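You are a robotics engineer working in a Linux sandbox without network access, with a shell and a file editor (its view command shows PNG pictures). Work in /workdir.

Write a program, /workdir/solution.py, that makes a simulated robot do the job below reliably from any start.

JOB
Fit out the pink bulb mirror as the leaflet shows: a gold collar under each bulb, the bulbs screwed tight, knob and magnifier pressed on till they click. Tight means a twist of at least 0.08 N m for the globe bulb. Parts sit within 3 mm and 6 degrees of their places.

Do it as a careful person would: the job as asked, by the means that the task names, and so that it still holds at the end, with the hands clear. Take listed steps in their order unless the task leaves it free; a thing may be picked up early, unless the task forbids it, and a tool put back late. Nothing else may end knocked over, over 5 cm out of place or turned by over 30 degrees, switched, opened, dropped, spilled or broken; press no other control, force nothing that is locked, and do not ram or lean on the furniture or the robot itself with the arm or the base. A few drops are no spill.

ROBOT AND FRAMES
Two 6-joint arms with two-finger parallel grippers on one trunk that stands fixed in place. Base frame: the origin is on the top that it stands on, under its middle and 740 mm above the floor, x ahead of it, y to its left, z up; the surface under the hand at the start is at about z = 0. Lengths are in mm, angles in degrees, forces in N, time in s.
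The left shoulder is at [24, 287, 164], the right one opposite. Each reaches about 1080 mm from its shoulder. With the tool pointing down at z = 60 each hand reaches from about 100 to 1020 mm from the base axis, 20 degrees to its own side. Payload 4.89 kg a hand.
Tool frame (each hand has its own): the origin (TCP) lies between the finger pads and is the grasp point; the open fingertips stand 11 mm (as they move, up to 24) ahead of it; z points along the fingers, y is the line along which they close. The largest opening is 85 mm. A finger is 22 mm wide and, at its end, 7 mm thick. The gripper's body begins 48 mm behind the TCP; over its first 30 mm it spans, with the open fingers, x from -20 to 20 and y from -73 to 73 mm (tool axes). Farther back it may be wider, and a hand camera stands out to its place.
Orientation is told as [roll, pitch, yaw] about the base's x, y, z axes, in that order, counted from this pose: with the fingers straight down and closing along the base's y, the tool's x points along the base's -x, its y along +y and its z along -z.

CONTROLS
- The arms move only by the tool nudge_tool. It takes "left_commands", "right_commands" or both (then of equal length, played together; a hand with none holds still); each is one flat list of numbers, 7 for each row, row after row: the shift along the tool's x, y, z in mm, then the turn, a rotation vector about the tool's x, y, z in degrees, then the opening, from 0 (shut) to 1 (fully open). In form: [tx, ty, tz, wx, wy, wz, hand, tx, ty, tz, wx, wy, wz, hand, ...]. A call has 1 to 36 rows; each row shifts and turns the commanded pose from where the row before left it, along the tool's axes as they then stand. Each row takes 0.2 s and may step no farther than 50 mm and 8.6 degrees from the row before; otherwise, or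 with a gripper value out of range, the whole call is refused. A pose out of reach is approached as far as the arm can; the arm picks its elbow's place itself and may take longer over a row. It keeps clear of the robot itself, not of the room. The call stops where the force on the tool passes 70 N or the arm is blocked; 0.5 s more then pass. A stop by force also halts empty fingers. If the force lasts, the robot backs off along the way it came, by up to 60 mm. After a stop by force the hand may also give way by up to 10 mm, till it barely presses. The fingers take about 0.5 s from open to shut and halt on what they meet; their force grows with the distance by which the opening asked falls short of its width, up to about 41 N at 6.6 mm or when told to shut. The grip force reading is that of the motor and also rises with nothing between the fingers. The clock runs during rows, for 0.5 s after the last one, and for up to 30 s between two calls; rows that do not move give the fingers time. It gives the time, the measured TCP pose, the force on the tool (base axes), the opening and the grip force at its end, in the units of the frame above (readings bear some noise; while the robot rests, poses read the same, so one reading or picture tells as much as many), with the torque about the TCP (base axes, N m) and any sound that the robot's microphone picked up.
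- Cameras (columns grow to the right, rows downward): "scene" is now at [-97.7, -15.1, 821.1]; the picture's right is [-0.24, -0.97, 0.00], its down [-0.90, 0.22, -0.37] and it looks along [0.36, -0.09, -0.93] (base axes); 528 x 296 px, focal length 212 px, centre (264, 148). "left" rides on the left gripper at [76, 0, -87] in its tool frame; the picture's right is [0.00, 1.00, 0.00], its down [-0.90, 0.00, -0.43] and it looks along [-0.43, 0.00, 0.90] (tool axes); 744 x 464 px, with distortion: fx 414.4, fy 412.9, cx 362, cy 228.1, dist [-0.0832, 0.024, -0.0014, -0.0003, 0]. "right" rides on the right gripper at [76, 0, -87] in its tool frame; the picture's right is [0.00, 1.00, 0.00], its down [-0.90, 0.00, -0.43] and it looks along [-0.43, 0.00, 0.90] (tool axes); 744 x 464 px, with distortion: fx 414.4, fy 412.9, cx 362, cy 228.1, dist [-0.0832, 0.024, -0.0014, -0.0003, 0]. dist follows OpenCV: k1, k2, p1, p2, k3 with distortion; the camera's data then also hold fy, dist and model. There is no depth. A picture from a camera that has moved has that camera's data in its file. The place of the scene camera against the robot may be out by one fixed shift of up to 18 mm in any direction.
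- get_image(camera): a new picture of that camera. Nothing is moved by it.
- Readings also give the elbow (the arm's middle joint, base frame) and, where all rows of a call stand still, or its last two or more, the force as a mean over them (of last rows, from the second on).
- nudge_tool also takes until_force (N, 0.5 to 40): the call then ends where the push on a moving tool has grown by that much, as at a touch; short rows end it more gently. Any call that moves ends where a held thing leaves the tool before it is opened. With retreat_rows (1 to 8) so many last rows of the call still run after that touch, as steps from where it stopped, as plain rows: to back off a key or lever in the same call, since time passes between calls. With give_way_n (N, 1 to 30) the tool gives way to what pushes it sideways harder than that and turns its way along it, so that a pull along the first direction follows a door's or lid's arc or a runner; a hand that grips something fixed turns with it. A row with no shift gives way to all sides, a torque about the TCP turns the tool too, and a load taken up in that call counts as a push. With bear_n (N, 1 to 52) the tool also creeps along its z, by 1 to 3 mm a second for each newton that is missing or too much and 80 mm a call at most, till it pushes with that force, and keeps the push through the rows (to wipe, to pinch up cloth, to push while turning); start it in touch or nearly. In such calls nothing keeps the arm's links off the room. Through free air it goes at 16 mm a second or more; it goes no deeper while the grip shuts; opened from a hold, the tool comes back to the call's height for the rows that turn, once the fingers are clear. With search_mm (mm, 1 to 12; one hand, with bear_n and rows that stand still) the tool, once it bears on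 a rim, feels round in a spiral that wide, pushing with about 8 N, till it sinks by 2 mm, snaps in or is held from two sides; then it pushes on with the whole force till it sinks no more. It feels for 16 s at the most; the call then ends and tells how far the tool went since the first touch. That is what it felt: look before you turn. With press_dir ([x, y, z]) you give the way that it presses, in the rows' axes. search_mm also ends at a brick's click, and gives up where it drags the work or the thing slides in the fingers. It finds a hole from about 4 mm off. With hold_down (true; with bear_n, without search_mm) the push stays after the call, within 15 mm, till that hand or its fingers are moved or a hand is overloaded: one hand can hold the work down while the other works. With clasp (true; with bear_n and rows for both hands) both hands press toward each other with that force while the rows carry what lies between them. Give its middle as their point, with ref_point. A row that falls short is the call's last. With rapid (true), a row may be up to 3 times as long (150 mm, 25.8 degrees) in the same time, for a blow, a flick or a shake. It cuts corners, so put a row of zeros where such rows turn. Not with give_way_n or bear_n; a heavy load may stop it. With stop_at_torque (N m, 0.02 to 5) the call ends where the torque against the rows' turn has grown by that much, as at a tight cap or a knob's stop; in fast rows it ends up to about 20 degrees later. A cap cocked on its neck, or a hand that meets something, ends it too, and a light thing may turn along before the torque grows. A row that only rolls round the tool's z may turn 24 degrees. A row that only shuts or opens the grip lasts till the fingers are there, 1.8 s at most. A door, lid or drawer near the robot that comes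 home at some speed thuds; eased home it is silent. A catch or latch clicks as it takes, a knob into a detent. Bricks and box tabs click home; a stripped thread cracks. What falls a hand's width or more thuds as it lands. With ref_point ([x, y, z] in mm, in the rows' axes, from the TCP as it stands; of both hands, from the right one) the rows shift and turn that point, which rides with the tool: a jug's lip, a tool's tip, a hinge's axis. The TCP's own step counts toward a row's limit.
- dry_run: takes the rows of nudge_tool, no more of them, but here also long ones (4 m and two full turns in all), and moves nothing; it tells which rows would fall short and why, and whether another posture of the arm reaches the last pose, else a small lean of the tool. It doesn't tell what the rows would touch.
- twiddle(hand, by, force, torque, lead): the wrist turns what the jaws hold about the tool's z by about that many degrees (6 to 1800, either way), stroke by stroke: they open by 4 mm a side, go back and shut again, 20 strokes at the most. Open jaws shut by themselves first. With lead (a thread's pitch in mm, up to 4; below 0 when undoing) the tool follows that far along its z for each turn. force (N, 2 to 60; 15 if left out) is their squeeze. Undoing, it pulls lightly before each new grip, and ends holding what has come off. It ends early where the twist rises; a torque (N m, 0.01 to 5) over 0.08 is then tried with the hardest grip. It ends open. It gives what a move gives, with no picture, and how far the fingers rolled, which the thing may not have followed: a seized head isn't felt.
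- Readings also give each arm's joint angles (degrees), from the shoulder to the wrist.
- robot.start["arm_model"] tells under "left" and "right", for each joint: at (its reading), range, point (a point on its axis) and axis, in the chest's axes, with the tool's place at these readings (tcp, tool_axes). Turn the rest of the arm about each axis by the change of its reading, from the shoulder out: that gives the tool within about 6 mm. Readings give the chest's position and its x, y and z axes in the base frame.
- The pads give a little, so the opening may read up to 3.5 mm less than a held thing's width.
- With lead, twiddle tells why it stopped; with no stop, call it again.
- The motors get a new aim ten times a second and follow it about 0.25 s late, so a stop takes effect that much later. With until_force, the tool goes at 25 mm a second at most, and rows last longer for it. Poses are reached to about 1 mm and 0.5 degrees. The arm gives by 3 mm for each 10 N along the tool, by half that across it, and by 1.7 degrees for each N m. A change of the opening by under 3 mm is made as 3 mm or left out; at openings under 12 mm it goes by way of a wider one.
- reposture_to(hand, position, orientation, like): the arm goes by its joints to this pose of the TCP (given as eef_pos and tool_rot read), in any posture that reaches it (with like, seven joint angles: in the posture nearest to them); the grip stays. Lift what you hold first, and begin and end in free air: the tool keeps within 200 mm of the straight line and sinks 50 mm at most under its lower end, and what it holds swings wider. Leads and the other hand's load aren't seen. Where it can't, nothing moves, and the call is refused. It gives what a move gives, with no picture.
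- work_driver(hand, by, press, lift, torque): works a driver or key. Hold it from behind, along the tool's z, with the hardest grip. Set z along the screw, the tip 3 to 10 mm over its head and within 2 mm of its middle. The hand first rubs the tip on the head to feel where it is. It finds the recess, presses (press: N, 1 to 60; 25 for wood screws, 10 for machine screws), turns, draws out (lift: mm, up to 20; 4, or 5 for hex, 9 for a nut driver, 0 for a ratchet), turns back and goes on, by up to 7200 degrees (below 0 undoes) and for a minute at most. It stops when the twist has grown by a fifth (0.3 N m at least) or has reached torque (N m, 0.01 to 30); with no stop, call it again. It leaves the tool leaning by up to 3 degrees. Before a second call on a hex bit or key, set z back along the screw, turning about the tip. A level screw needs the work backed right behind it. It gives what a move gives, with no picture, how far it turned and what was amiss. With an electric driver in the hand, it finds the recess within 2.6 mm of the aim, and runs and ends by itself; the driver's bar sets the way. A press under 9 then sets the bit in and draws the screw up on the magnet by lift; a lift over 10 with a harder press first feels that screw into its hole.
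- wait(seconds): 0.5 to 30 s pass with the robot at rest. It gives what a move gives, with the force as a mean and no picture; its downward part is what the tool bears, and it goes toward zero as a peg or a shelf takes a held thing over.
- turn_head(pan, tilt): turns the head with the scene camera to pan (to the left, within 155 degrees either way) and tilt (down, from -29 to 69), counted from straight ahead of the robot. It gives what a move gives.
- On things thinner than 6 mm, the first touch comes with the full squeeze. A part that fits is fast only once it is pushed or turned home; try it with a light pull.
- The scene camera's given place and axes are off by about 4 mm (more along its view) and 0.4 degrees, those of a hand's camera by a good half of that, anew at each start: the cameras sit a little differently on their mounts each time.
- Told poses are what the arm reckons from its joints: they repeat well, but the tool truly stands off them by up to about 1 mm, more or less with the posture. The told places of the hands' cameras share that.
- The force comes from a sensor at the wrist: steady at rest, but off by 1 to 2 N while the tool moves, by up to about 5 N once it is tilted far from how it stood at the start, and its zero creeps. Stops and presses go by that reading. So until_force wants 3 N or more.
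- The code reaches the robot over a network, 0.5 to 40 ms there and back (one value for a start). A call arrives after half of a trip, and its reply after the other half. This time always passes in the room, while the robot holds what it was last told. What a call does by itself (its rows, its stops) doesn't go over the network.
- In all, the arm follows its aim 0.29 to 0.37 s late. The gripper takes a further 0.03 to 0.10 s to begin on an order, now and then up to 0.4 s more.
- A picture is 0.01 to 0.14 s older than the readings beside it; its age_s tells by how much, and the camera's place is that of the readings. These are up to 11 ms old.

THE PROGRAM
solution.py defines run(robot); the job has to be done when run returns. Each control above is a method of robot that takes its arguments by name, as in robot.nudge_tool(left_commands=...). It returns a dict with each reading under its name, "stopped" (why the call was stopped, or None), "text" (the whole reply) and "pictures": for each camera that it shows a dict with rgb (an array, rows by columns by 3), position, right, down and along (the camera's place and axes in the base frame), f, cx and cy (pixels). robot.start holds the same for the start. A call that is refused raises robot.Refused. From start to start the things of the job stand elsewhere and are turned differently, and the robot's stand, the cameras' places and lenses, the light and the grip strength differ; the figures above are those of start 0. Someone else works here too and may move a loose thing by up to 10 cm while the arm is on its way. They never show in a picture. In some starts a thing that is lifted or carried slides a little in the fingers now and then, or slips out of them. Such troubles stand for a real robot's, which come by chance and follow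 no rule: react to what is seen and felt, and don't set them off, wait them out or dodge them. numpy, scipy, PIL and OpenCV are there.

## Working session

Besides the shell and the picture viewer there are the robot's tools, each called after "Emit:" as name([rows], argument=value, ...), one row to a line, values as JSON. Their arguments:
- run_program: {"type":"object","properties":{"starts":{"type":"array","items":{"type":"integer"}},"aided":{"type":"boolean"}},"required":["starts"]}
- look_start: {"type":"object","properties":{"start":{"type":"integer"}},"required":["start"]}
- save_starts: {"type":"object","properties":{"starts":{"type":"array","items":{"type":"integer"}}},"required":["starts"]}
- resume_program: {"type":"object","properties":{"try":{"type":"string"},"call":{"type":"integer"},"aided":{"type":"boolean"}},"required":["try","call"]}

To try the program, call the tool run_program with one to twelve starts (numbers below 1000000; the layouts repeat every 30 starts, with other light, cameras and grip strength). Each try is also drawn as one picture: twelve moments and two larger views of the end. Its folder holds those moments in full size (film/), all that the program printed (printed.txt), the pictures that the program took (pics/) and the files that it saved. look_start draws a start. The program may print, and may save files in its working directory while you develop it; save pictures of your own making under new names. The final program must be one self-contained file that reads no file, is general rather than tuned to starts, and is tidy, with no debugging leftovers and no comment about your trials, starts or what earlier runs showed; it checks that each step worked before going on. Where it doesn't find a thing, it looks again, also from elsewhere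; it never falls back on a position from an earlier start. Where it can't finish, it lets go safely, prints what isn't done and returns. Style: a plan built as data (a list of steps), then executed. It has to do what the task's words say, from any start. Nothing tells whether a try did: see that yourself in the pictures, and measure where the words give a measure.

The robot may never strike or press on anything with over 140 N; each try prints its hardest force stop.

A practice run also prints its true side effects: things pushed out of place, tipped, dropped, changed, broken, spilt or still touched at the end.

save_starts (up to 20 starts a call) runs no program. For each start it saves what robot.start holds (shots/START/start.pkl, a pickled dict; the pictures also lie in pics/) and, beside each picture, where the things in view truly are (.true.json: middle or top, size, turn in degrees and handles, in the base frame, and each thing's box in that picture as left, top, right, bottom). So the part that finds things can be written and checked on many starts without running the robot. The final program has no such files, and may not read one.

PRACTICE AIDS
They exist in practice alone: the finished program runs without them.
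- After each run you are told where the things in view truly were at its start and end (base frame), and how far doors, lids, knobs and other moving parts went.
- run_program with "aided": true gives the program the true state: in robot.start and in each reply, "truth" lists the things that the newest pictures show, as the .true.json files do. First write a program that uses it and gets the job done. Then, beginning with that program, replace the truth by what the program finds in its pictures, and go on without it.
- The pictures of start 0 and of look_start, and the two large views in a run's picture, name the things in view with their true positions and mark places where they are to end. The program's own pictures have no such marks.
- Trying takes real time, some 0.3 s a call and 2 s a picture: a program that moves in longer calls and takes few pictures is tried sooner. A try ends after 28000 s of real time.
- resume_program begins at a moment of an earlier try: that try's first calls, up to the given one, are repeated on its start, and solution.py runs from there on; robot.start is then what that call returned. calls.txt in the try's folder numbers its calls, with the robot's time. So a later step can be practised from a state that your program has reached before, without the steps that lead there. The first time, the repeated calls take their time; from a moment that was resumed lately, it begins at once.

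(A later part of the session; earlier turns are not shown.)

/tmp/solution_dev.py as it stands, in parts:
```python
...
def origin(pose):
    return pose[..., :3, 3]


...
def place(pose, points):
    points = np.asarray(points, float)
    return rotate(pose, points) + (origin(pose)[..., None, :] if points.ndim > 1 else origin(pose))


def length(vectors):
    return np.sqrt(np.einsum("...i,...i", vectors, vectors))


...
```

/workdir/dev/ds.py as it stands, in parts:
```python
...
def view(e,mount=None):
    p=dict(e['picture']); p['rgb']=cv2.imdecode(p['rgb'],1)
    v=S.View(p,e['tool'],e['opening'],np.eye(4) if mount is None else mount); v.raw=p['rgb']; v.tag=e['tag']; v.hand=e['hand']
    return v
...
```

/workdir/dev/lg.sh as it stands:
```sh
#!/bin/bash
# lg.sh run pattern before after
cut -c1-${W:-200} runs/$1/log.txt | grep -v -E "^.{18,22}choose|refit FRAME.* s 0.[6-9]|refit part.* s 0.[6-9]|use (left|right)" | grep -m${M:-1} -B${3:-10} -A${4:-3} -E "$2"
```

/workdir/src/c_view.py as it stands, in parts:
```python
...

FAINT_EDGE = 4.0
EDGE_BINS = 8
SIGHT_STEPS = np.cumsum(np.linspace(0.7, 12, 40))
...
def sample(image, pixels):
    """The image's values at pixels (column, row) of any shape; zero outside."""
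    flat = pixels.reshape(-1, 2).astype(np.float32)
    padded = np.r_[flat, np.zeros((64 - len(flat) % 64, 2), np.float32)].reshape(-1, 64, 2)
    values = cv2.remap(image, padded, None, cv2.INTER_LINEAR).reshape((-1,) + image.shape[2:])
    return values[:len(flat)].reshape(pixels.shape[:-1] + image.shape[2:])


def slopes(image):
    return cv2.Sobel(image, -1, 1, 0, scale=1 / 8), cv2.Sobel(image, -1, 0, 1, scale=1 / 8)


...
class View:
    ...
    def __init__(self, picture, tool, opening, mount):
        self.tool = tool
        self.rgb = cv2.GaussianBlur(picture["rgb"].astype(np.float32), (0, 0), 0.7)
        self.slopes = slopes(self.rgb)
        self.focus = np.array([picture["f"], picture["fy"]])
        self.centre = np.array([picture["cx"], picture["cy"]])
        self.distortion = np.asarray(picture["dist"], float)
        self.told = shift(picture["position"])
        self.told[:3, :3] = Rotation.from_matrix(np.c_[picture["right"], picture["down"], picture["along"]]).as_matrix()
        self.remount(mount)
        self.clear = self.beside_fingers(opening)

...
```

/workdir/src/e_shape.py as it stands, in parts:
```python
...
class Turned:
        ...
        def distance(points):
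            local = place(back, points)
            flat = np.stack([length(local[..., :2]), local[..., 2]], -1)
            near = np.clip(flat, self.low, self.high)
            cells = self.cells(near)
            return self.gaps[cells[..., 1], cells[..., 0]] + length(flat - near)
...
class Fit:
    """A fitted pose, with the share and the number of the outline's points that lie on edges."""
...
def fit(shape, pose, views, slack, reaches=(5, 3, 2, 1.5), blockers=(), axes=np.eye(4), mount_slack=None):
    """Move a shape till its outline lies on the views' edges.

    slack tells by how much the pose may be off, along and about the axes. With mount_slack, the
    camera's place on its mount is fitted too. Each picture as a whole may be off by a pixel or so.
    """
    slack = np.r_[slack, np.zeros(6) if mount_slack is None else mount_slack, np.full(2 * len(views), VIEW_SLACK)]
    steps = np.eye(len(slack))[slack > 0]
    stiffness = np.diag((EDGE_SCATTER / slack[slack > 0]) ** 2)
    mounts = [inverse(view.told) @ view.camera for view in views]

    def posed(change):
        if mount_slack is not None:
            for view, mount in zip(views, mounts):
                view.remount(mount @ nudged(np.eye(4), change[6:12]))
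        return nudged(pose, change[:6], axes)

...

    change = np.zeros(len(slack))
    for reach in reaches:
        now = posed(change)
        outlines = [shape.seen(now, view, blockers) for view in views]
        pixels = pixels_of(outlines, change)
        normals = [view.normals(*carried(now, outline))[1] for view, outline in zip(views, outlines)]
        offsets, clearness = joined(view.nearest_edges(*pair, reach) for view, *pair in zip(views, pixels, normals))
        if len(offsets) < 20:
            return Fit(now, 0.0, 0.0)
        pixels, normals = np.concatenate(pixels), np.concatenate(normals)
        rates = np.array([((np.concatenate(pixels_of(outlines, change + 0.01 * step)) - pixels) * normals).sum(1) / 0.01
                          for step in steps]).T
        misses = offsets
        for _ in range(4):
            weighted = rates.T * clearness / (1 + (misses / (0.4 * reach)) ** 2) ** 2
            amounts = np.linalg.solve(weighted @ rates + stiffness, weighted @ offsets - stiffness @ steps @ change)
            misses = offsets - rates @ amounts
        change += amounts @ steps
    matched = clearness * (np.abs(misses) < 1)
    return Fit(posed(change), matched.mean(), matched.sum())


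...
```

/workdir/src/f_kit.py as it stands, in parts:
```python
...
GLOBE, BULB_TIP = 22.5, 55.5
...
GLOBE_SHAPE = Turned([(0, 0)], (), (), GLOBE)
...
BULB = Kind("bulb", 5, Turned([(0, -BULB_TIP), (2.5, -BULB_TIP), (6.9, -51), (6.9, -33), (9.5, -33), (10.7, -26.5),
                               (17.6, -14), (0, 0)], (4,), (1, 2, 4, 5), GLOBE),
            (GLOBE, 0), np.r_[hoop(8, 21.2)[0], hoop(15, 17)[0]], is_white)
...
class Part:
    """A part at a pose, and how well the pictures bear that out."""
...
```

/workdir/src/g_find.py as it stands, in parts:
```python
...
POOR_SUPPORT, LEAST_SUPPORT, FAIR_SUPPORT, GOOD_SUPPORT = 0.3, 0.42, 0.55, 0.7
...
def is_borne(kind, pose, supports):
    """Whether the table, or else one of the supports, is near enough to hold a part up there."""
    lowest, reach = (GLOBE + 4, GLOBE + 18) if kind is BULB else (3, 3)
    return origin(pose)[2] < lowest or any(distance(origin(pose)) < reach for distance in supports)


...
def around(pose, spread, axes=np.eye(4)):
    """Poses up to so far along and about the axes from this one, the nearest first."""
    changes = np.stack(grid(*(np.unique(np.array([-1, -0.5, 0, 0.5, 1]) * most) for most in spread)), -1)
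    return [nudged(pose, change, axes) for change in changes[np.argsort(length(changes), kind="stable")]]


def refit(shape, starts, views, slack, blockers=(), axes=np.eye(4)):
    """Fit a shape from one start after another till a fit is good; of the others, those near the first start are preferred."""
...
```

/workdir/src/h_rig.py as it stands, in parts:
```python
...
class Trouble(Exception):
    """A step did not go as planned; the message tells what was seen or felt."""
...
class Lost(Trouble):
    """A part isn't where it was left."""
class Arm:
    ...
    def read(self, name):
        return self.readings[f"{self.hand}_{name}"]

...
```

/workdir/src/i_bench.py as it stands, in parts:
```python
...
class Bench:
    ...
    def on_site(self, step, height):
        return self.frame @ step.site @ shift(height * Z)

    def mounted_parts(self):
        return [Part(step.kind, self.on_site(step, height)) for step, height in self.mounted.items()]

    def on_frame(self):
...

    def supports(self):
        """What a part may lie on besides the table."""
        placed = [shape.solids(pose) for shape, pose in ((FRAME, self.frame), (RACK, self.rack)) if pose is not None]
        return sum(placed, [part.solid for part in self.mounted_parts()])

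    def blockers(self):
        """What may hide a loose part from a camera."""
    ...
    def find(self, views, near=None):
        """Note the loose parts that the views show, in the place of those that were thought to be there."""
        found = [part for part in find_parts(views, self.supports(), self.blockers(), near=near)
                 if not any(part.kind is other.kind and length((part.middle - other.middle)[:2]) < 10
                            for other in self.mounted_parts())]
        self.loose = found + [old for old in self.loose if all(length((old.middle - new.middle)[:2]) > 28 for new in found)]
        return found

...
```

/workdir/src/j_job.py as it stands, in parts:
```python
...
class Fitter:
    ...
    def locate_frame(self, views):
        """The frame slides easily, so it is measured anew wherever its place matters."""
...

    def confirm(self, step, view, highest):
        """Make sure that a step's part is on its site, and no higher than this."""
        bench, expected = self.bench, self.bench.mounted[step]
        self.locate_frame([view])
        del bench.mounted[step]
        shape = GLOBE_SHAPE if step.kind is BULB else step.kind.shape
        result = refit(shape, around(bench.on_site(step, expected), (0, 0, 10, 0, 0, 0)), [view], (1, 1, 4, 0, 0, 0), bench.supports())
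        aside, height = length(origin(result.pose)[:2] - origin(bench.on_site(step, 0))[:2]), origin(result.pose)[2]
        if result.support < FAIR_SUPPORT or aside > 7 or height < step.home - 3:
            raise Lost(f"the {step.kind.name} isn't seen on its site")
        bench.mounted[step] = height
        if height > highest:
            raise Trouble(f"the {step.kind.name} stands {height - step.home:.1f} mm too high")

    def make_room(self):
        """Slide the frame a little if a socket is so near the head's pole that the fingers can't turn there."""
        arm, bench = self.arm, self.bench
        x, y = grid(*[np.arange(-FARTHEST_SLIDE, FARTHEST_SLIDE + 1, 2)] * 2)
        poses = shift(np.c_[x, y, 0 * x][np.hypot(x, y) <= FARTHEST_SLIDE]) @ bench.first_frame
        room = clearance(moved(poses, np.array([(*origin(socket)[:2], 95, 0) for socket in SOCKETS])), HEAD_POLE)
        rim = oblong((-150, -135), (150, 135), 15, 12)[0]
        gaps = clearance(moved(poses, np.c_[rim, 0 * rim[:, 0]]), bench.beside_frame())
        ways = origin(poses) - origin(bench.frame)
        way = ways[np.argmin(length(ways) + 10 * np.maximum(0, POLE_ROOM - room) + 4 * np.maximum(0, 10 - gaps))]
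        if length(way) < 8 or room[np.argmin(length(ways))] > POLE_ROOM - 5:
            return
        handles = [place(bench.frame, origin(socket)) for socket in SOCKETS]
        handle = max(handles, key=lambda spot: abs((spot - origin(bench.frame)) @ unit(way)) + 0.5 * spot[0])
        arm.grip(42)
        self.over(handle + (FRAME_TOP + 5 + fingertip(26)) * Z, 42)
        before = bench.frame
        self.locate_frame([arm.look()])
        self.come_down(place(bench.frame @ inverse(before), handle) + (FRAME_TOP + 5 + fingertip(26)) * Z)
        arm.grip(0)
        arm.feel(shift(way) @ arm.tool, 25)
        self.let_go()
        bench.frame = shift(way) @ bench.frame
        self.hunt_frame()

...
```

View /workdir/view/a.png

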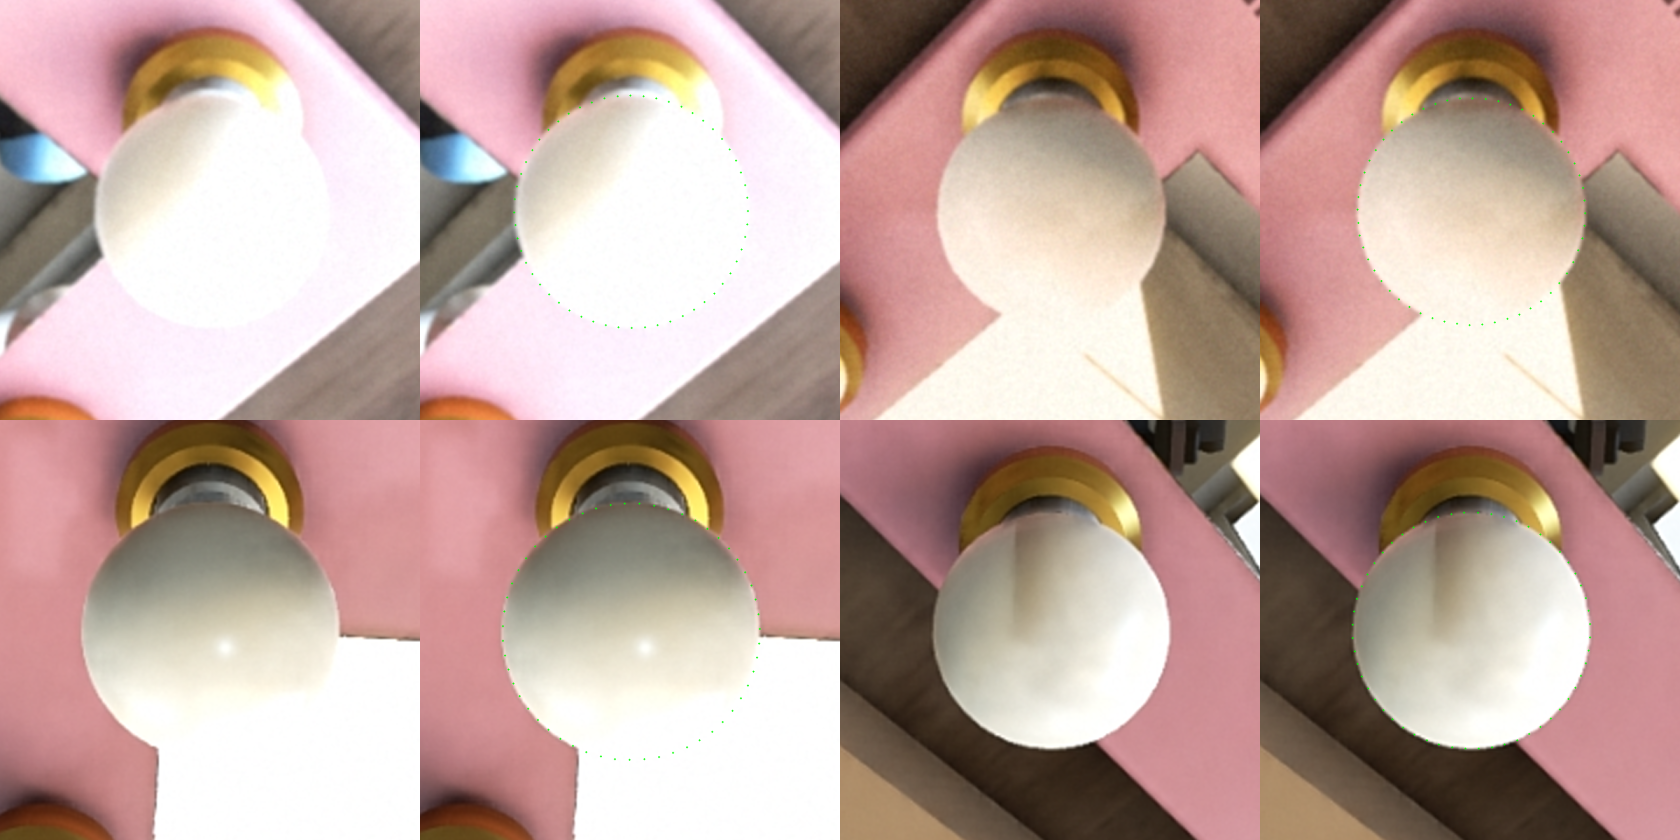

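```bash
cd /workdir; cut -c1-250 runs/020_start34/log.txt | grep -v -E "^.{18,22}choose|refit FRAME.* s 0.[6-9]|refit part.* s 0.[6-9]|use (left|right)|-> back_off" | awk 'f{print} /isn.t seen on its site/{f=1}' | cut -c1-230 | head -90
```

```text
[ 444 1015.0 p85] back_off
[ 445 1016.3 p85] survey
[ 467 1047.7 p92]  -> survey  (bulb@[ 189. -380.   22.]/0.83 bulb@[ 233. -144.   86.]/0.79 bulb@[177.  31.  45.]/0.61 magnifier@[388. 507.  12.]/0.43) rack [ 305.2 -270.8    0. ] leaflet [462.8  -5.5   0. ] cpu 22.6
[ 467 1047.7 p92] inspect bulb@[ 233. -144.   86.]/0.79
[ 473 1078.2 p94]  -> inspect  GONE cpu 1.9
[ 477 1099.0 p94] inspect bulb@[ 189. -380.   22.]/0.83
[ 483 1110.0 p96]  -> inspect bulb@[ 187. -380.   22.]/0.84 err [-0.3 -0.5 -0.2] tilt 73/72 cpu 0.8
[ 483 1110.0 p96] take bulb@[ 187. -380.   22.]/0.84 (by_the_globe 7 4)
[ 485 1111.8 p96]    dry row 18, 19, 20, 21, 22, 25 (row 18: the arm would meet the other arm; short by 8.0 mm and 7.0 degrees; no clear posture reaches the last pose from here)
[ 486 1111.8 p96]    dry row 3, 4, 5, 20, 21, 22, 23, 24, 25, 26, 28, 29, 30 (row 3: the arm would meet the other arm; short by 13.0 mm and 0.0 degrees; no clear posture reaches the last pose fro
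[ 487 1111.8 p96]    dry row 3, 4, 5, 20, 21, 22, 23, 24, 26, 27, 28 (row 3: the arm would meet the other arm; short by 13.0 mm and 0.0 degrees; no clear posture reaches the last pose from here; 
[ 494 1125.3 p97]    nudge_tool left {'until_force': 5} [194.8, -381.5, 36.4] F [-0.2, 0.4, -0.3] op 59.3  
[ 496 1128.9 p97]  -> take  op 43.9 axis [-7.9  0.  -6.2] cpu 0.9
[ 496 1128.9 p97] set_on bulb 4
[ 499 1134.8 p98]    held [-1.8  0.7 16.1] moved [-1.4  0.9 -0.8] 2.6 deg s 0.63 err [-10.7   4.6  -4.7] tilt 3/45
[ 504 1143.2 p98]    nudge_tool left {'until_force': 5} [244.6, -144.6, 115.4] F [0.2, 1.3, 0.8] op 37.7 stopped in row 3 (left hand): the force on the too 
[ 505 1148.8 p98]    nudge_tool left {'bear_n': 10, 'search_mm': 5} [244.9, -144.9, 115.9] F [0.8, 2.2, 0.0] op 37.2 stopped in row 12 (left hand): it sank and bears a {'the left tool went since the first touch': [0.1, -0.3, 0.5]}
[ 505 1148.8 p98] PRINT bulb 4: the bulb didn't go onto its site: the hand ended 14.5 mm over its goal
[ 505 1148.8 p98] back_off
[ 506 1149.9 p98] set_on bulb 4
[ 509 1153.6 p99]      refit part [0.5 0.6 0.3] s 0.08 n 6
[ 509 1153.6 p99]    held [-1.6  0.4 15.3] moved [ 0.2 -0.4 -0.8] 1.8 deg s 0.08 err [-10.5  -0.7 -30.4] tilt 2/57
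[ 512 1157.2 p100]      refit part [0.  0.3 0.4] s 0.09 n 7
[ 512 1157.2 p100]    held [-2.   0.5 15.8] moved [-0.2 -0.2 -0.3] 0.8 deg s 0.09 err [-10.5  -1.4 -30.5] tilt 1/58
[ 512 1157.2 p100] lay_down
[ 515 1168.0 p100]    nudge_tool left {'until_force': 5} [262.9, -390.5, 36.2] F [-0.6, 0.2, -0.1] op 37.7  
[ 518 1172.3 p100]  -> choose (bulb@[ 260. -390.   20.]/1.00 left (by_the_globe 7 4))  cpu 0.1
[ 518 1172.3 p100] inspect bulb@[ 260. -390.   20.]/1.00
[ 524 1179.6 p102]  -> inspect bulb@[ 255. -389.   22.]/0.89 err [-1.3 -0.6  0. ] tilt 72/72 cpu 0.8
[ 524 1179.6 p102]  -> choose (bulb@[ 255. -389.   22.]/0.89 left (by_the_globe 7 4))  cpu 0.1
[ 524 1179.6 p102] take bulb@[ 255. -389.   22.]/0.89 (by_the_globe 7 4)
[ 530 1191.2 p103]    nudge_tool left {'until_force': 5} [260.3, -388.6, 30.7] F [-0.1, 0.2, 0.3] op 59.3  
[ 532 1194.6 p103]  -> take  op 44.9 axis [-7.   0.1 -7.2] cpu 0.3
[ 532 1194.6 p103] set_on bulb 4
[ 535 1200.4 p104]      refit part [-0.8 -0.3  0.2] s 0.54 n 49
[ 535 1200.4 p104]    held [0.1 0.7 9.4] moved [ 0.1  0.8 -0.4] 4.7 deg s 0.54 err [-0.  11.  -7.2] tilt 5/56
[ 538 1203.6 p105]      refit part [-0.6 -0.1  0.7] s 0.54 n 49
[ 538 1203.6 p105]    held [-0.5  0.6  9.3] moved [-0.4  0.6 -0.5] 1.6 deg s 0.54 err [ 0.2 13.2 -7.3] tilt 2/59
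[ 538 1203.6 p105] lay_down
[ 541 1212.6 p105]    nudge_tool left {'until_force': 5} [248.6, -389.4, 31.1] F [-0.3, 0.4, -0.1] op 44.9 stopped in row 8 (left hand): the force on the too 
[ 544 1216.7 p105]  -> choose (bulb@[ 244. -389.   22.]/1.00 right (by_the_globe 7 4))  cpu 0.2
[ 548 1236.8 p105] inspect bulb@[ 244. -389.   22.]/1.00
[ 554 1248.1 p107]  -> inspect  GONE cpu 1.1
[ 554 1248.1 p107]  -> choose (bulb@[ 207. -364.   23.]/0.87 right (by_the_globe 7 4))  cpu 0.2
[ 554 1248.1 p107] inspect bulb@[ 207. -364.   23.]/0.87
[ 560 1257.8 p109]  -> inspect bulb@[ 207. -364.   23.]/0.90 err [ 1.  -0.7  0.4] tilt 72/72 cpu 1.2
[ 560 1257.8 p109]  -> choose (bulb@[ 207. -364.   23.]/0.90 right (by_the_globe 7 4))  cpu 0.2
[ 560 1257.8 p109] take bulb@[ 207. -364.   23.]/0.90 (by_the_globe 7 4)
[ 566 1273.0 p110]    nudge_tool right {'until_force': 5} [212.8, -364.4, 30.8] F [-0.7, -2.4, 3.7] op 59.3  
[ 568 1276.2 p110]  -> take  op 44.9 axis [-5.9 -0.  -8.1] cpu 0.6
[ 568 1276.2 p110] set_on bulb 4
[ 571 1282.8 p111]      refit part [-0.7  0.2 -0.1] s 0.15 n 12
[ 571 1282.8 p111]    held [-0.3  1.  10.9] moved [-0.3  0.7  0.3] 1.8 deg s 0.15 err [-1.4 -0.1 38.9] tilt 2/0
[ 574 1285.8 p112]      refit part [-0.5  0.3  0.3] s 0.14 n 11
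[ 574 1285.8 p112]    held [-0.5  0.7 10.5] moved [-0.5  0.4 -0.1] 2.1 deg s 0.14 err [ 0.3  0.2 39.3] tilt 2/0
[ 574 1285.8 p112] lay_down
[ 576 1291.9 p112]    nudge_tool right {} [249.4, -390.0, 59.5] F [-1.7, -2.2, 4.0] op 0.0 stopped in row 23 (right hand): the held thing lef 
[ 576 1291.9 p112] PRINT bulb 4: the right hand ended 9 mm off its way (stopped in row 23 (right hand): the held thing left the tool; the commanded pose is now the measured one)
[ 576 1291.9 p112] back_off
[ 579 1296.4 p112] survey
[ 600 1324.9 p119]  -> survey  (bulb@[ 219. -471.   22.]/0.84 bulb@[178.  35.  44.]/0.82 bulb@[476. -34.  26.]/0.49 magnifier@[388. 507.  12.]/0.43) rack [ 305.6 -270.7    0. ] leaflet [462.8  -5.5   0. ] cpu 14.8
[ 600 1324.9 p119]  -> choose (bulb@[ 219. -471.   22.]/0.84 right (by_the_globe 7 4))  cpu 0.1
[ 600 1324.9 p119] inspect bulb@[ 219. -471.   22.]/0.84
[ 606 1348.6 p121]  -> inspect bulb@[ 219. -471.   23.]/0.82 err [ 1.3 -0.2  0.5] tilt 72/72 cpu 1.1
[ 606 1348.6 p121]  -> choose (bulb@[ 219. -471.   23.]/0.82 right (by_the_globe 7 4))  cpu 0.2
[ 606 1348.6 p121] take bulb@[ 219. -471.   23.]/0.82 (by_the_globe 7 4)
[ 615 1367.3 p122]    nudge_tool right {'until_force': 5} [224.7, -469.3, 29.9] F [-0.8, -3.1, 3.7] op 59.3  
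[ 617 1369.9 p122]  -> take  op 44.9 axis [-5.9  0.  -8.1] cpu 0.4
[ 617 1369.9 p122] set_on bulb 4
[ 620 1375.3 p123]      refit part [ 0.6 -1.4  0.4] s 0.47 n 42
[ 620 1375.3 p123]    held [1.2 0.  8.7] moved [ 1.  -0.3 -1.2] 3.9 deg s 0.47 err [-2.  11.7 -6. ] tilt 4/54
[ 623 1378.3 p124]      refit part [ 0.3 -1.2  0.4] s 0.43 n 38
[ 623 1378.3 p124]    held [1.  0.4 8.8] moved [ 0.7  0.  -1.1] 3.0 deg s 0.43 err [-4.  12.  -7.4] tilt 3/58
[ 623 1378.3 p124] lay_down
[ 626 1386.5 p124]    nudge_tool right {'until_force': 5} [246.1, -376.9, 28.5] F [-1.4, -3.1, 2.4] op 43.9  
[ 629 1390.5 p124]  -> choose (bulb@[ 241. -380.   21.]/1.00 right (by_the_globe 7 4))  cpu 0.1
[ 629 1390.5 p124] inspect bulb@[ 241. -380.   21.]/1.00
[ 635 1402.9 p126]  -> inspect bulb@[ 224. -407.   23.]/0.86 err [ 0.7 -0.6  0.9] tilt 72/72 cpu 1.1
[ 635 1402.9 p126]  -> choose (bulb@[ 224. -407.   23.]/0.86 right (by_the_globe 7 4))  cpu 0.2
[ 635 1402.9 p126] take bulb@[ 224. -407.   23.]/0.86 (by_the_globe 7 4)
[ 642 1414.8 p127]    nudge_tool right {'until_force': 5} [228.4, -404.1, 30.9] F [-1.3, -3.2, 2.3] op 59.3  
[ 644 1417.4 p127]  -> take  op 44.9 axis [-5.9 -0.  -8.1] cpu 0.5
[ 644 1417.4 p127] set_on bulb 4
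[ 646 1422.6 p127]    nudge_tool right {} [232.1, -144.0, 132.9] F [-1.3, -3.4, 8.8] op 0.0 stopped in row 19 (right hand): the held thing lef 
[ 646 1422.6 p127] PRINT bulb 4: the right hand ended 1 mm off its way (stopped in row 19 (right hand): the held thing left the tool; the commanded pose is now the measured one)
[ 646 1422.6 p127] back_off
[ 649 1427.7 p127] survey
[ 662 1445.0 p131]    dry row 19, 20 (row 19: the arm would meet the other arm; short by 16.0 mm and 8.0 degrees; no clear posture reaches the last pose from here; it does with the tool turned by 
[ 666 1451.1 p132]    dry row 3, 4 (row 3: the arm would meet the other arm; short by 24.0 mm and 2.0 degrees; another posture of the arm reaches the last pose)
[ 667 1451.1 p132]    dry row 3, 4, 5 (row 3: the arm would meet the other arm; short by 33.0 mm and 5.0 degrees; another posture of the arm reaches the last pose)
```

```bash
cd /workdir; cut -c1-260 runs/020_start34/log.txt | grep -v -E "^.{18,22}choose|refit FRAME.* s 0.[6-9]|refit part.* s 0.[6-9]|use (left|right)|-> back_off" | awk 'f{print} /1451.1 p132/{f=1}' | cut -c1-260 | head -50; sed -n 680,720p runs/020_start34/calls.txt | cut -c1-200
```

```text
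[ 667 1451.1 p132]    dry row 3, 4, 5 (row 3: the arm would meet the other arm; short by 33.0 mm and 5.0 degrees; another posture of the arm reaches the last pose)
[ 673 1461.3 p134]  -> survey  (bulb@[ 231. -139.   85.]/0.86 bulb@[177.  35.  42.]/0.76 bulb@[332.  56.  52.]/0.74 bulb@[170. 110.  20.]/0.45 bulb@[476. -34.  26.]/0.49 magnifier@[388. 507.  12.]/0.43) rack [ 305.3 -270.7    0. ] leaflet [462.8  -5.5   0. ] c
[ 673 1461.3 p134]  -> choose (bulb@[ 231. -139.   85.]/0.86 right (by_the_globe 7 4))  cpu 1.1
[ 673 1461.3 p134] inspect bulb@[ 231. -139.   85.]/0.86
[ 679 1494.3 p136]  -> inspect  GONE cpu 2.1
[ 679 1494.3 p136]  -> choose (bulb@[332.  56.  52.]/0.74 right (by_the_globe 7 4))  cpu 0.6
[ 679 1494.3 p136] inspect bulb@[332.  56.  52.]/0.74
[ 685 1503.9 p138]  -> inspect bulb@[332.  55.  52.]/0.88 err [ 0.5 -1.5  0.3] tilt 70/70 cpu 1.7
[ 685 1503.9 p138]  -> choose (bulb@[332.  55.  52.]/0.88 right (by_the_globe 7 4))  cpu 0.2
[ 685 1503.9 p138] take bulb@[332.  55.  52.]/0.88 (by_the_globe 7 4)
[ 692 1521.6 p139]    nudge_tool right {'until_force': 5} [337.5, 54.0, 66.5] F [-1.1, -1.7, 3.3] op 59.3  
[ 694 1524.8 p139]  -> take  op 44.4 axis [-6.4  4.7 -6.1] cpu 0.5
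[ 694 1524.8 p139] set_on bulb 4
[ 698 1534.7 p140]      refit part [2.9 1.1 2.8] s 0.57 n 46
[ 698 1534.7 p140]    held [ 0.6  1.4 11.9] moved [ 0.3  1.2 -4. ] 7.1 deg s 0.57 err [-10.5  -6.1  -4.7] tilt 7/46
[ 700 1538.1 p140]    nudge_tool right {} [234.9, -131.3, 135.0] F [-1.6, -2.7, 4.4] op 43.9 stopped in row 2 (right hand): the force on the to 
[ 700 1538.1 p140] PRINT bulb 4: the right hand ended 17 mm off its way (stopped in row 2 (right hand): the force on the tool passed its limit at 80 N (the readings are from after the stop); the commanded pose is now the measured one)
[ 700 1538.1 p140] back_off
[ 701 1539.2 p140] set_on bulb 4
[ 704 1542.2 p141]    held [ 0.2  0.8 10.7] moved [-0.4 -0.6 -1.2] 5.6 deg s 0.65 err [ -5.9 -13.   -5.6] tilt 6/51
[ 706 1545.4 p141]    nudge_tool right {} [223.9, -127.8, 134.7] F [-3.2, 1.5, 4.6] op 43.9 stopped in row 2 (right hand): the force on the to 
[ 706 1545.4 p141] PRINT bulb 4: the right hand ended 18 mm off its way (stopped in row 2 (right hand): the force on the tool passed its limit at 103 N (the readings are from after the stop); the commanded pose is now the measured one)
[ 706 1545.4 p141] back_off
[ 707 1546.5 p141] set_on bulb 4
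[ 710 1552.6 p142]      refit part [ 1.  -1.8  0.1] s 0.38 n 31
[ 710 1552.6 p142]    held [0.9 0.1 8.9] moved [ 0.7 -0.7 -1.8] 1.4 deg s 0.38 err [ -4.6  14.5 -11.4] tilt 1/72
[ 713 1555.6 p143]      refit part [ 0.8 -1.8 -0.3] s 0.37 n 30
[ 713 1555.6 p143]    held [ 1.2 -0.   9.2] moved [ 1.  -0.9 -1.5] 0.4 deg s 0.37 err [ -4.6  15.2 -11.5] tilt 1/73
[ 713 1555.6 p143] lay_down
[ 715 1558.8 p143]    nudge_tool right {} [237.9, -160.2, 133.3] F [-3.1, -4.7, 9.0] op 44.4 stopped in row 6 (right hand): the force on the to 
[ 715 1558.8 p143] PRINT bulb 4: the right hand ended 278 mm off its way (stopped in row 6 (right hand): the force on the tool passed its limit at 73 N (the readings are from after the stop); the commanded pose is now the measured one)
[ 715 1558.8 p143] back_off
[ 716 1559.9 p143] set_on bulb 4
[ 719 1562.4 p144]      refit part [ 1.1 -1.7 -0.2] s 0.40 n 32
[ 719 1562.4 p144]    held [ 0.9 -0.1  9.1] moved [ 0.7 -1.  -1.6] 1.4 deg s 0.40 err [ -4.5  15.  -11.2] tilt 1/73
[ 722 1565.4 p145]      refit part [ 1.1 -1.8  0. ] s 0.40 n 32
[ 722 1565.4 p145]    held [ 0.9 -0.1  8.8] moved [ 0.7 -0.9 -1.9] 0.9 deg s 0.40 err [ -4.4  15.1 -10.9] tilt 1/73
[ 722 1565.4 p145] lay_down
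[ 725 1575.3 p145]    nudge_tool right {'until_force': 5} [352.8, -391.5, 31.1] F [-1.0, -1.2, 5.0] op 43.9  
[ 728 1579.3 p145]  -> choose (bulb@[ 351. -391.   21.]/1.00 left (by_the_globe 7 4))  cpu 0.1
[ 732 1596.8 p145] inspect bulb@[ 351. -391.   21.]/1.00
[ 738 1606.7 p147]  -> inspect  GONE cpu 0.7
[ 738 1606.7 p147]  -> choose (bulb@[ 320. -361.   22.]/0.88 left (by_the_globe 7 4))  cpu 0.1
[ 738 1606.7 p147] inspect bulb@[ 320. -361.   22.]/0.88
[ 744 1613.9 p149]  -> inspect bulb@[ 320. -361.   22.]/0.88 err [-1.1  0.1  0.3] tilt 72/72 cpu 1.1
[ 744 1613.9 p149]  -> choose (bulb@[ 320. -361.   22.]/0.88 left (by_the_globe 7 4))  cpu 0.2
[ 744 1613.9 p149] take bulb@[ 320. -361.   22.]/0.88 (by_the_globe 7 4)
[ 750 1626.3 p150]    nudge_tool left {'until_force': 5} [326.0, -358.7, 30.3] F [-0.1, -0.3, 0.6] op 59.3  
[ 752 1629.5 p150]  -> take  op 44.4 axis [-5.9 -0.  -8.1] cpu 0.5
[ 752 1629.5 p150] set_on bulb 4
680 1496.9 s dry_run
681 1499.5 s nudge_tool
682 1499.6 s get_image
683 1499.8 s dry_run
684 1503.9 s nudge_tool
685 1504.0 s get_image
686 1507.0 s nudge_tool
687 1507.2 s dry_run
688 1514.9 s nudge_tool
689 1516.6 s nudge_tool
690 1516.6 s get_image
691 1517.8 s nudge_tool
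692 1521.6 s nudge_tool
693 1523.6 s nudge_tool
694 1524.8 s nudge_tool
695 1525.1 s dry_run
696 1532.8 s nudge_tool
697 1534.7 s nudge_tool
698 1534.7 s get_image
699 1537.2 s nudge_tool
700 1538.1 s nudge_tool
701 1539.2 s nudge_tool
702 1539.5 s dry_run
703 1542.2 s nudge_tool
704 1542.2 s get_image
705 1544.5 s nudge_tool
706 1545.4 s nudge_tool
707 1546.5 s nudge_tool
708 1546.9 s dry_run
709 1552.6 s nudge_tool
710 1552.6 s get_image
711 1553.8 s dry_run
712 1555.6 s nudge_tool
713 1555.7 s get_image
714 1557.2 s dry_run
715 1558.8 s nudge_tool
716 1559.9 s nudge_tool
717 1560.3 s dry_run
718 1562.4 s nudge_tool
719 1562.5 s get_image
720 1563.5 s dry_run
```

```bash
cd /workdir; W=210 dev/lg.sh 020_start29 "didn't go onto" 8 16; echo; W=260 dev/lg.sh 020_start29 "finds no clear way" 9 5 | cut -c1-220; echo; W=210 dev/lg.sh 020_start38 "15 mm off its way" 5 3;  W=210 dev/lg.sh 020_start38 "14 mm off its way" 5 3
```

```text
[ 157  263.3 p35]  -> inspect collar@[104. 253.   8.]/0.84 err [ 0.2 -0.8 -0.1] tilt 0/0 cpu 1.1
[ 157  263.3 p35] take collar@[104. 253.   8.]/0.84 (by_the_rim 7 4)
[ 163  273.3 p36]    nudge_tool left {'until_force': 5} [100.7, 244.3, 26.5] F [0.7, 0.8, -0.5] op 58.3  
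[ 165  276.4 p36]  -> take  op 43.5 axis [-4.1 -0.  -9.1] cpu 0.4
[ 165  276.4 p36] set_on collar 5
[ 168  279.6 p37]    held [ 1.4 -0.2 29.8] moved [-0.8 -0.1  1.4] 0.5 deg s 0.85 err [ 0.7  0.2 -1.5] tilt 1/0
[ 171  283.8 p37]    nudge_tool left {'until_force': 5} [261.3, 54.8, 78.7] F [-13.9, 7.6, 11.4] op 25.9 stopped in row 7 (left hand): the force on the too 
[ 172  284.9 p37]    nudge_tool left {'bear_n': 10, 'search_mm': 5} [257.8, 54.9, 82.0] F [0.8, 0.9, -1.4] op 0.0 stopped in row 4 (left hand): the held thing left  {'the left tool went since the first touch': 
[ 172  284.9 p37] PRINT collar 5: the collar didn't go onto its site: the hand ended 26.2 mm over its goal
[ 172  284.9 p37] back_off
[ 175  289.1 p37]  -> back_off True  cpu 0.0
[ 175  289.1 p37] survey
[ 196  315.3 p44]  -> survey  (bulb@[ 417. -444.   21.]/0.92 bulb@[  72. -235.   22.]/0.89 collar@[274.  62.  36.]/0.86 bulb@[ 270. -257.   22.]/0.85 bulb@[ 410. -249.   23.]/0.82 bulb@[ 217. -387.   22.]/0.78 
[ 196  315.3 p44] inspect collar@[274.  62.  36.]/0.86
[ 202  330.9 p46]  -> inspect collar@[274.  62.  36.]/0.83 err [ 0.3 -0.2 -0.1] tilt 0/0 cpu 0.9
[ 202  330.9 p46] take collar@[274.  62.  36.]/0.83 (by_the_rim 7 4)
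[ 208  340.9 p47]    nudge_tool left {'until_force': 5} [274.5, 61.7, 52.3] F [0.3, -0.2, 0.3] op 58.1  
[ 210  343.4 p47]  -> take  op 44.0 axis [  0.1   0.  -10. ] cpu 0.6
[ 210  343.4 p47] set_on collar 5
[ 213  345.7 p48]    held [-0.2  0.2 24.5] moved [ 0.  -0.3 -0.1] 0.3 deg s 0.84 err [ 0.2 -1.2 -0.2] tilt 0/0
[ 217  352.9 p48]    nudge_tool left {'until_force': 5} [274.1, 61.5, 52.3] F [0.1, -0.1, 1.2] op 44.0 stopped in row 17 (left hand): the force on the to 
[ 223  359.0 p49] confirm collar 5 v49 30.5
[ 223  359.0 p49]  -> confirm  h 28.5 err [-0.3 -0.5  0.5] tilt 0/0 cpu 0.0
[ 223  359.0 p49] inspect knob@[136. 142.  17.]/0.74
[ 229  366.2 p51]  -> inspect knob@[136. 142.  17.]/0.77 err [-0.4 -0.3 -0.3] tilt 0/0 cpu 0.7

[ 398  857.4 p78]    twiddle left {'by': 1500, 'force': 15, 'torque': 0.2, 'lead': 2.8} [378.1, 63.8, 96.5] F [0.0, -0.2, -0.1] op 64.5 the twist at the wrist rose to the torque asked fo {'fingers rolled': 19.0, 'strokes
[ 403  862.1 p79] confirm bulb 3 v79 87.5
[ 403  862.1 p79]  -> confirm  h 85.4 err [ 0.8 -0.5  0.9] tilt 0/0 cpu 0.1
[ 403  862.1 p79] inspect bulb@[ 215. -392.   18.]/0.46
[ 409  871.0 p81]  -> inspect bulb@[ 218. -387.   22.]/0.81 err [ 0.4 -0.6 -0.3] tilt 72/72 cpu 1.0
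[ 409  871.0 p81] take bulb@[ 218. -387.   22.]/0.81 (by_the_globe 7 4)
[ 411  873.1 p81]    dry row 15, 16, 17, 18 (row 15: the arm would meet the other arm; short by 4.0 mm and 0.0 degrees; no clear posture reaches the last pose from here; it does with the tool tur
[ 412  873.1 p81]    dry row 15, 16, 17, 18 (row 15: the arm would meet the other arm; short by 5.0 mm and 0.0 degrees; no clear posture reaches the last pose from here; it does with the tool tur
[ 412  873.1 p81]    unreachable u1
[ 412  873.1 p81] PRINT bulb 4: the left hand finds no clear way
[ 412  873.1 p81] back_off
[ 415  877.4 p81]  -> back_off False  cpu 0.0
[ 415  877.4 p81] inspect bulb@[ 410. -249.   23.]/0.82
[ 421  885.3 p83]  -> inspect bulb@[ 410. -249.   22.]/0.82 err [ 0.2  0.1 -0.3] tilt 109/108 cpu 1.1
[ 421  885.3 p83] take bulb@[ 410. -249.   22.]/0.82 (by_the_globe_anyhow 5 3)

[ 368  698.2 p75]      refit part [ 2.6 -2.   3.4] s 0.38 n 34
[ 368  698.2 p75]    held [0.7 0.7 5.8] moved [ 0.7  0.3 -4.7] 7.4 deg s 0.38 err [-9.7  6.6 -3.6] tilt 6/40
[ 371  701.8 p76]      refit part [0.2 0.3 0.5] s 0.36 n 32
[ 371  701.8 p76]    held [-0.3  0.  10.1] moved [-0.3 -0.4 -0.4] 2.8 deg s 0.36 err [-14.8   8.5 -13.5] tilt 2/41
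[ 371  701.8 p76] lay_down
[ 373  710.0 p76] PRINT bulb 2: the left hand ended 15 mm off its way (no stop)
[ 373  710.0 p76] back_off
[ 374  711.3 p76]  -> back_off False  cpu 0.0
[ 374  711.3 p76] set_on bulb 2
[ 425  813.2 p88]      refit part [ 0.3 -0.5  0.2] s 0.11 n 9
[ 425  813.2 p88]    held [ 0.4 -0.6  9.8] moved [ 0.3  0.  -0.5] 2.4 deg s 0.11 err [ -3.9  -5.1 -21.5] tilt 1/26
[ 428  816.5 p89]      refit part [ 0.2  0.  -0.2] s 0.10 n 9
[ 428  816.5 p89]    held [ 0.3 -0.8 10.4] moved [ 0.2 -0.2  0.1] 2.1 deg s 0.10 err [ -4.1  -4.8 -22. ] tilt 3/26
[ 428  816.5 p89] lay_down
[ 430  822.8 p89] PRINT bulb 2: the right hand ended 14 mm off its way (no stop)
[ 430  822.8 p89] back_off
[ 431  824.1 p89]  -> back_off False  cpu 0.0
[ 431  824.1 p89] set_on bulb 2
```

```bash
cd /workdir; python3 - <<'P'
def sub(p,a,b):
    s=open(p).read(); assert s.count(a)==1,(p,a,s.count(a)); open(p,'w').write(s.replace(a,b))
# glare
sub('src/c_view.py','FAINT_EDGE = 4.0\n','FAINT_EDGE, GLARE = 4.0, 220\n')
sub('src/c_view.py','''        self.slopes = slopes(self.rgb)
''','''        self.slopes = slopes(self.rgb)
        self.glare = cv2.erode(np.uint8(self.rgb.mean(-1) > GLARE), np.ones((5, 5), np.uint8))
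''')
sub('src/e_shape.py','''        if len(offsets) < 20:
            return Fit(now, 0.0, 0.0)
''','''        if len(offsets) < 20:
            return Fit(now, 0.0, 0.0)
        dazzled = np.concatenate([sample(view.glare, spots) for view, spots in zip(views, pixels)])
''')
sub('src/e_shape.py','''    return Fit(posed(change), matched.mean(), matched.sum())
''','''    excused = min(0.3, np.mean(dazzled * (1 - matched)))
    return Fit(posed(change), matched.mean() / (1 - excused), matched.sum())
''')
sub('src/e_shape.py','''    camera's place on its mount is fitted too. Each picture as a whole may be off by a pixel or so.
''','''    camera's place on its mount is fitted too. Each picture as a whole may be off by a pixel or so,
    and an edge that is missing in glare doesn't count against the fit.
''')
# confirm
s=open('src/j_job.py').read()
old=s[s.index("    def confirm(self"):s.index("    def make_room(self")]
new='''    def confirm(self, step, view, highest):
        """Make sure that a step's part is on its site, and no higher than this. It counts as gone only if the peg shows bare."""
        bench = self.bench
        self.locate_frame([view])
        site, others = bench.on_site(step, 0), bench.supports(but=step)
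        starts = around(bench.on_site(step, bench.mounted[step]), (0, 0, 10, 0, 0, 0))
        result = refit(GLOBE_SHAPE if step.kind is BULB else step.kind.shape, starts, [view], (1, 1, 4, 0, 0, 0), others)
        aside, height = length((origin(result.pose) - origin(site))[:2]), origin(result.pose)[2]
        if result.support < FAIR_SUPPORT or aside > 7 or height < step.home - 3:
            if fit(step.peg, site, [view], (1, 1, 0, 0, 0, 0), blockers=others).support > max(FAIR_SUPPORT, result.support + 0.2):
                del bench.mounted[step]
                raise Lost(f"the {step.kind.name} isn't on its site")
            raise Trouble(f"the {step.kind.name} can't be made out on its site")
        bench.mounted[step] = height
        if height > highest:
            raise Trouble(f"the {step.kind.name} stands {height - step.home:.1f} mm too high")

'''
sub('src/j_job.py',old,new)
sub('src/i_bench.py','''    def mounted_parts(self):
        return [Part(step.kind, self.on_site(step, height)) for step, height in self.mounted.items()]
''','''    def mounted_parts(self, but=None):
        return [Part(step.kind, self.on_site(step, height)) for step, height in self.mounted.items() if step is not but]
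''')
sub('src/i_bench.py','''    def supports(self):
''','''    def supports(self, but=None):
''')
sub('src/i_bench.py','''for part in self.mounted_parts()])

    def blockers''','''for part in self.mounted_parts(but)])

    def blockers''')
sub('src/i_bench.py','''                 if not any(part.kind is other.kind and length((part.middle - other.middle)[:2]) < 10
                            for other in self.mounted_parts())]''','''                 if all(length((part.middle - other.middle)[:2]) > 22 for other in self.mounted_parts())]''')
sub('src/g_find.py','''    """Whether the table, or else one of the supports, is near enough to hold a part up there."""
    lowest, reach = (GLOBE + 4, GLOBE + 18) if kind is BULB else (3, 3)
    return origin(pose)[2] < lowest or any(distance(origin(pose)) < reach for distance in supports)
''','''    """Whether the table, or else one of the supports, is near enough to hold a part up there, and none is in its place."""
    lowest, least, most = (GLOBE + 4, GLOBE - 10, GLOBE + 22) if kind is BULB else (3, -3, 3)
    gap = min(distance(origin(pose)) for distance in supports)
    return gap > least and (origin(pose)[2] < lowest or gap < most)
''')
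P
grep -n "is_borne" src/*.py; grep -n "\.points" src/*.py dev/log.py
```

```text
src/g_find.py:61:def is_borne(kind, pose, supports):
src/g_find.py:80:            if elsewhere or known or not is_borne(kind, pose, supports) or not has_colour(kind, pose, view, blockers):
src/g_find.py:87:            if result.support > LEAST_SUPPORT and is_borne(kind, result.pose, supports):
dev/log.py:69:    r=_refit(shape,pose,views,*a,**k); _log('     refit','FRAME' if shape is FRAME else 'part',origin(r.pose)-origin(pose[0]),'s %.2f n %d'%(r.support,r.points)); return r
```

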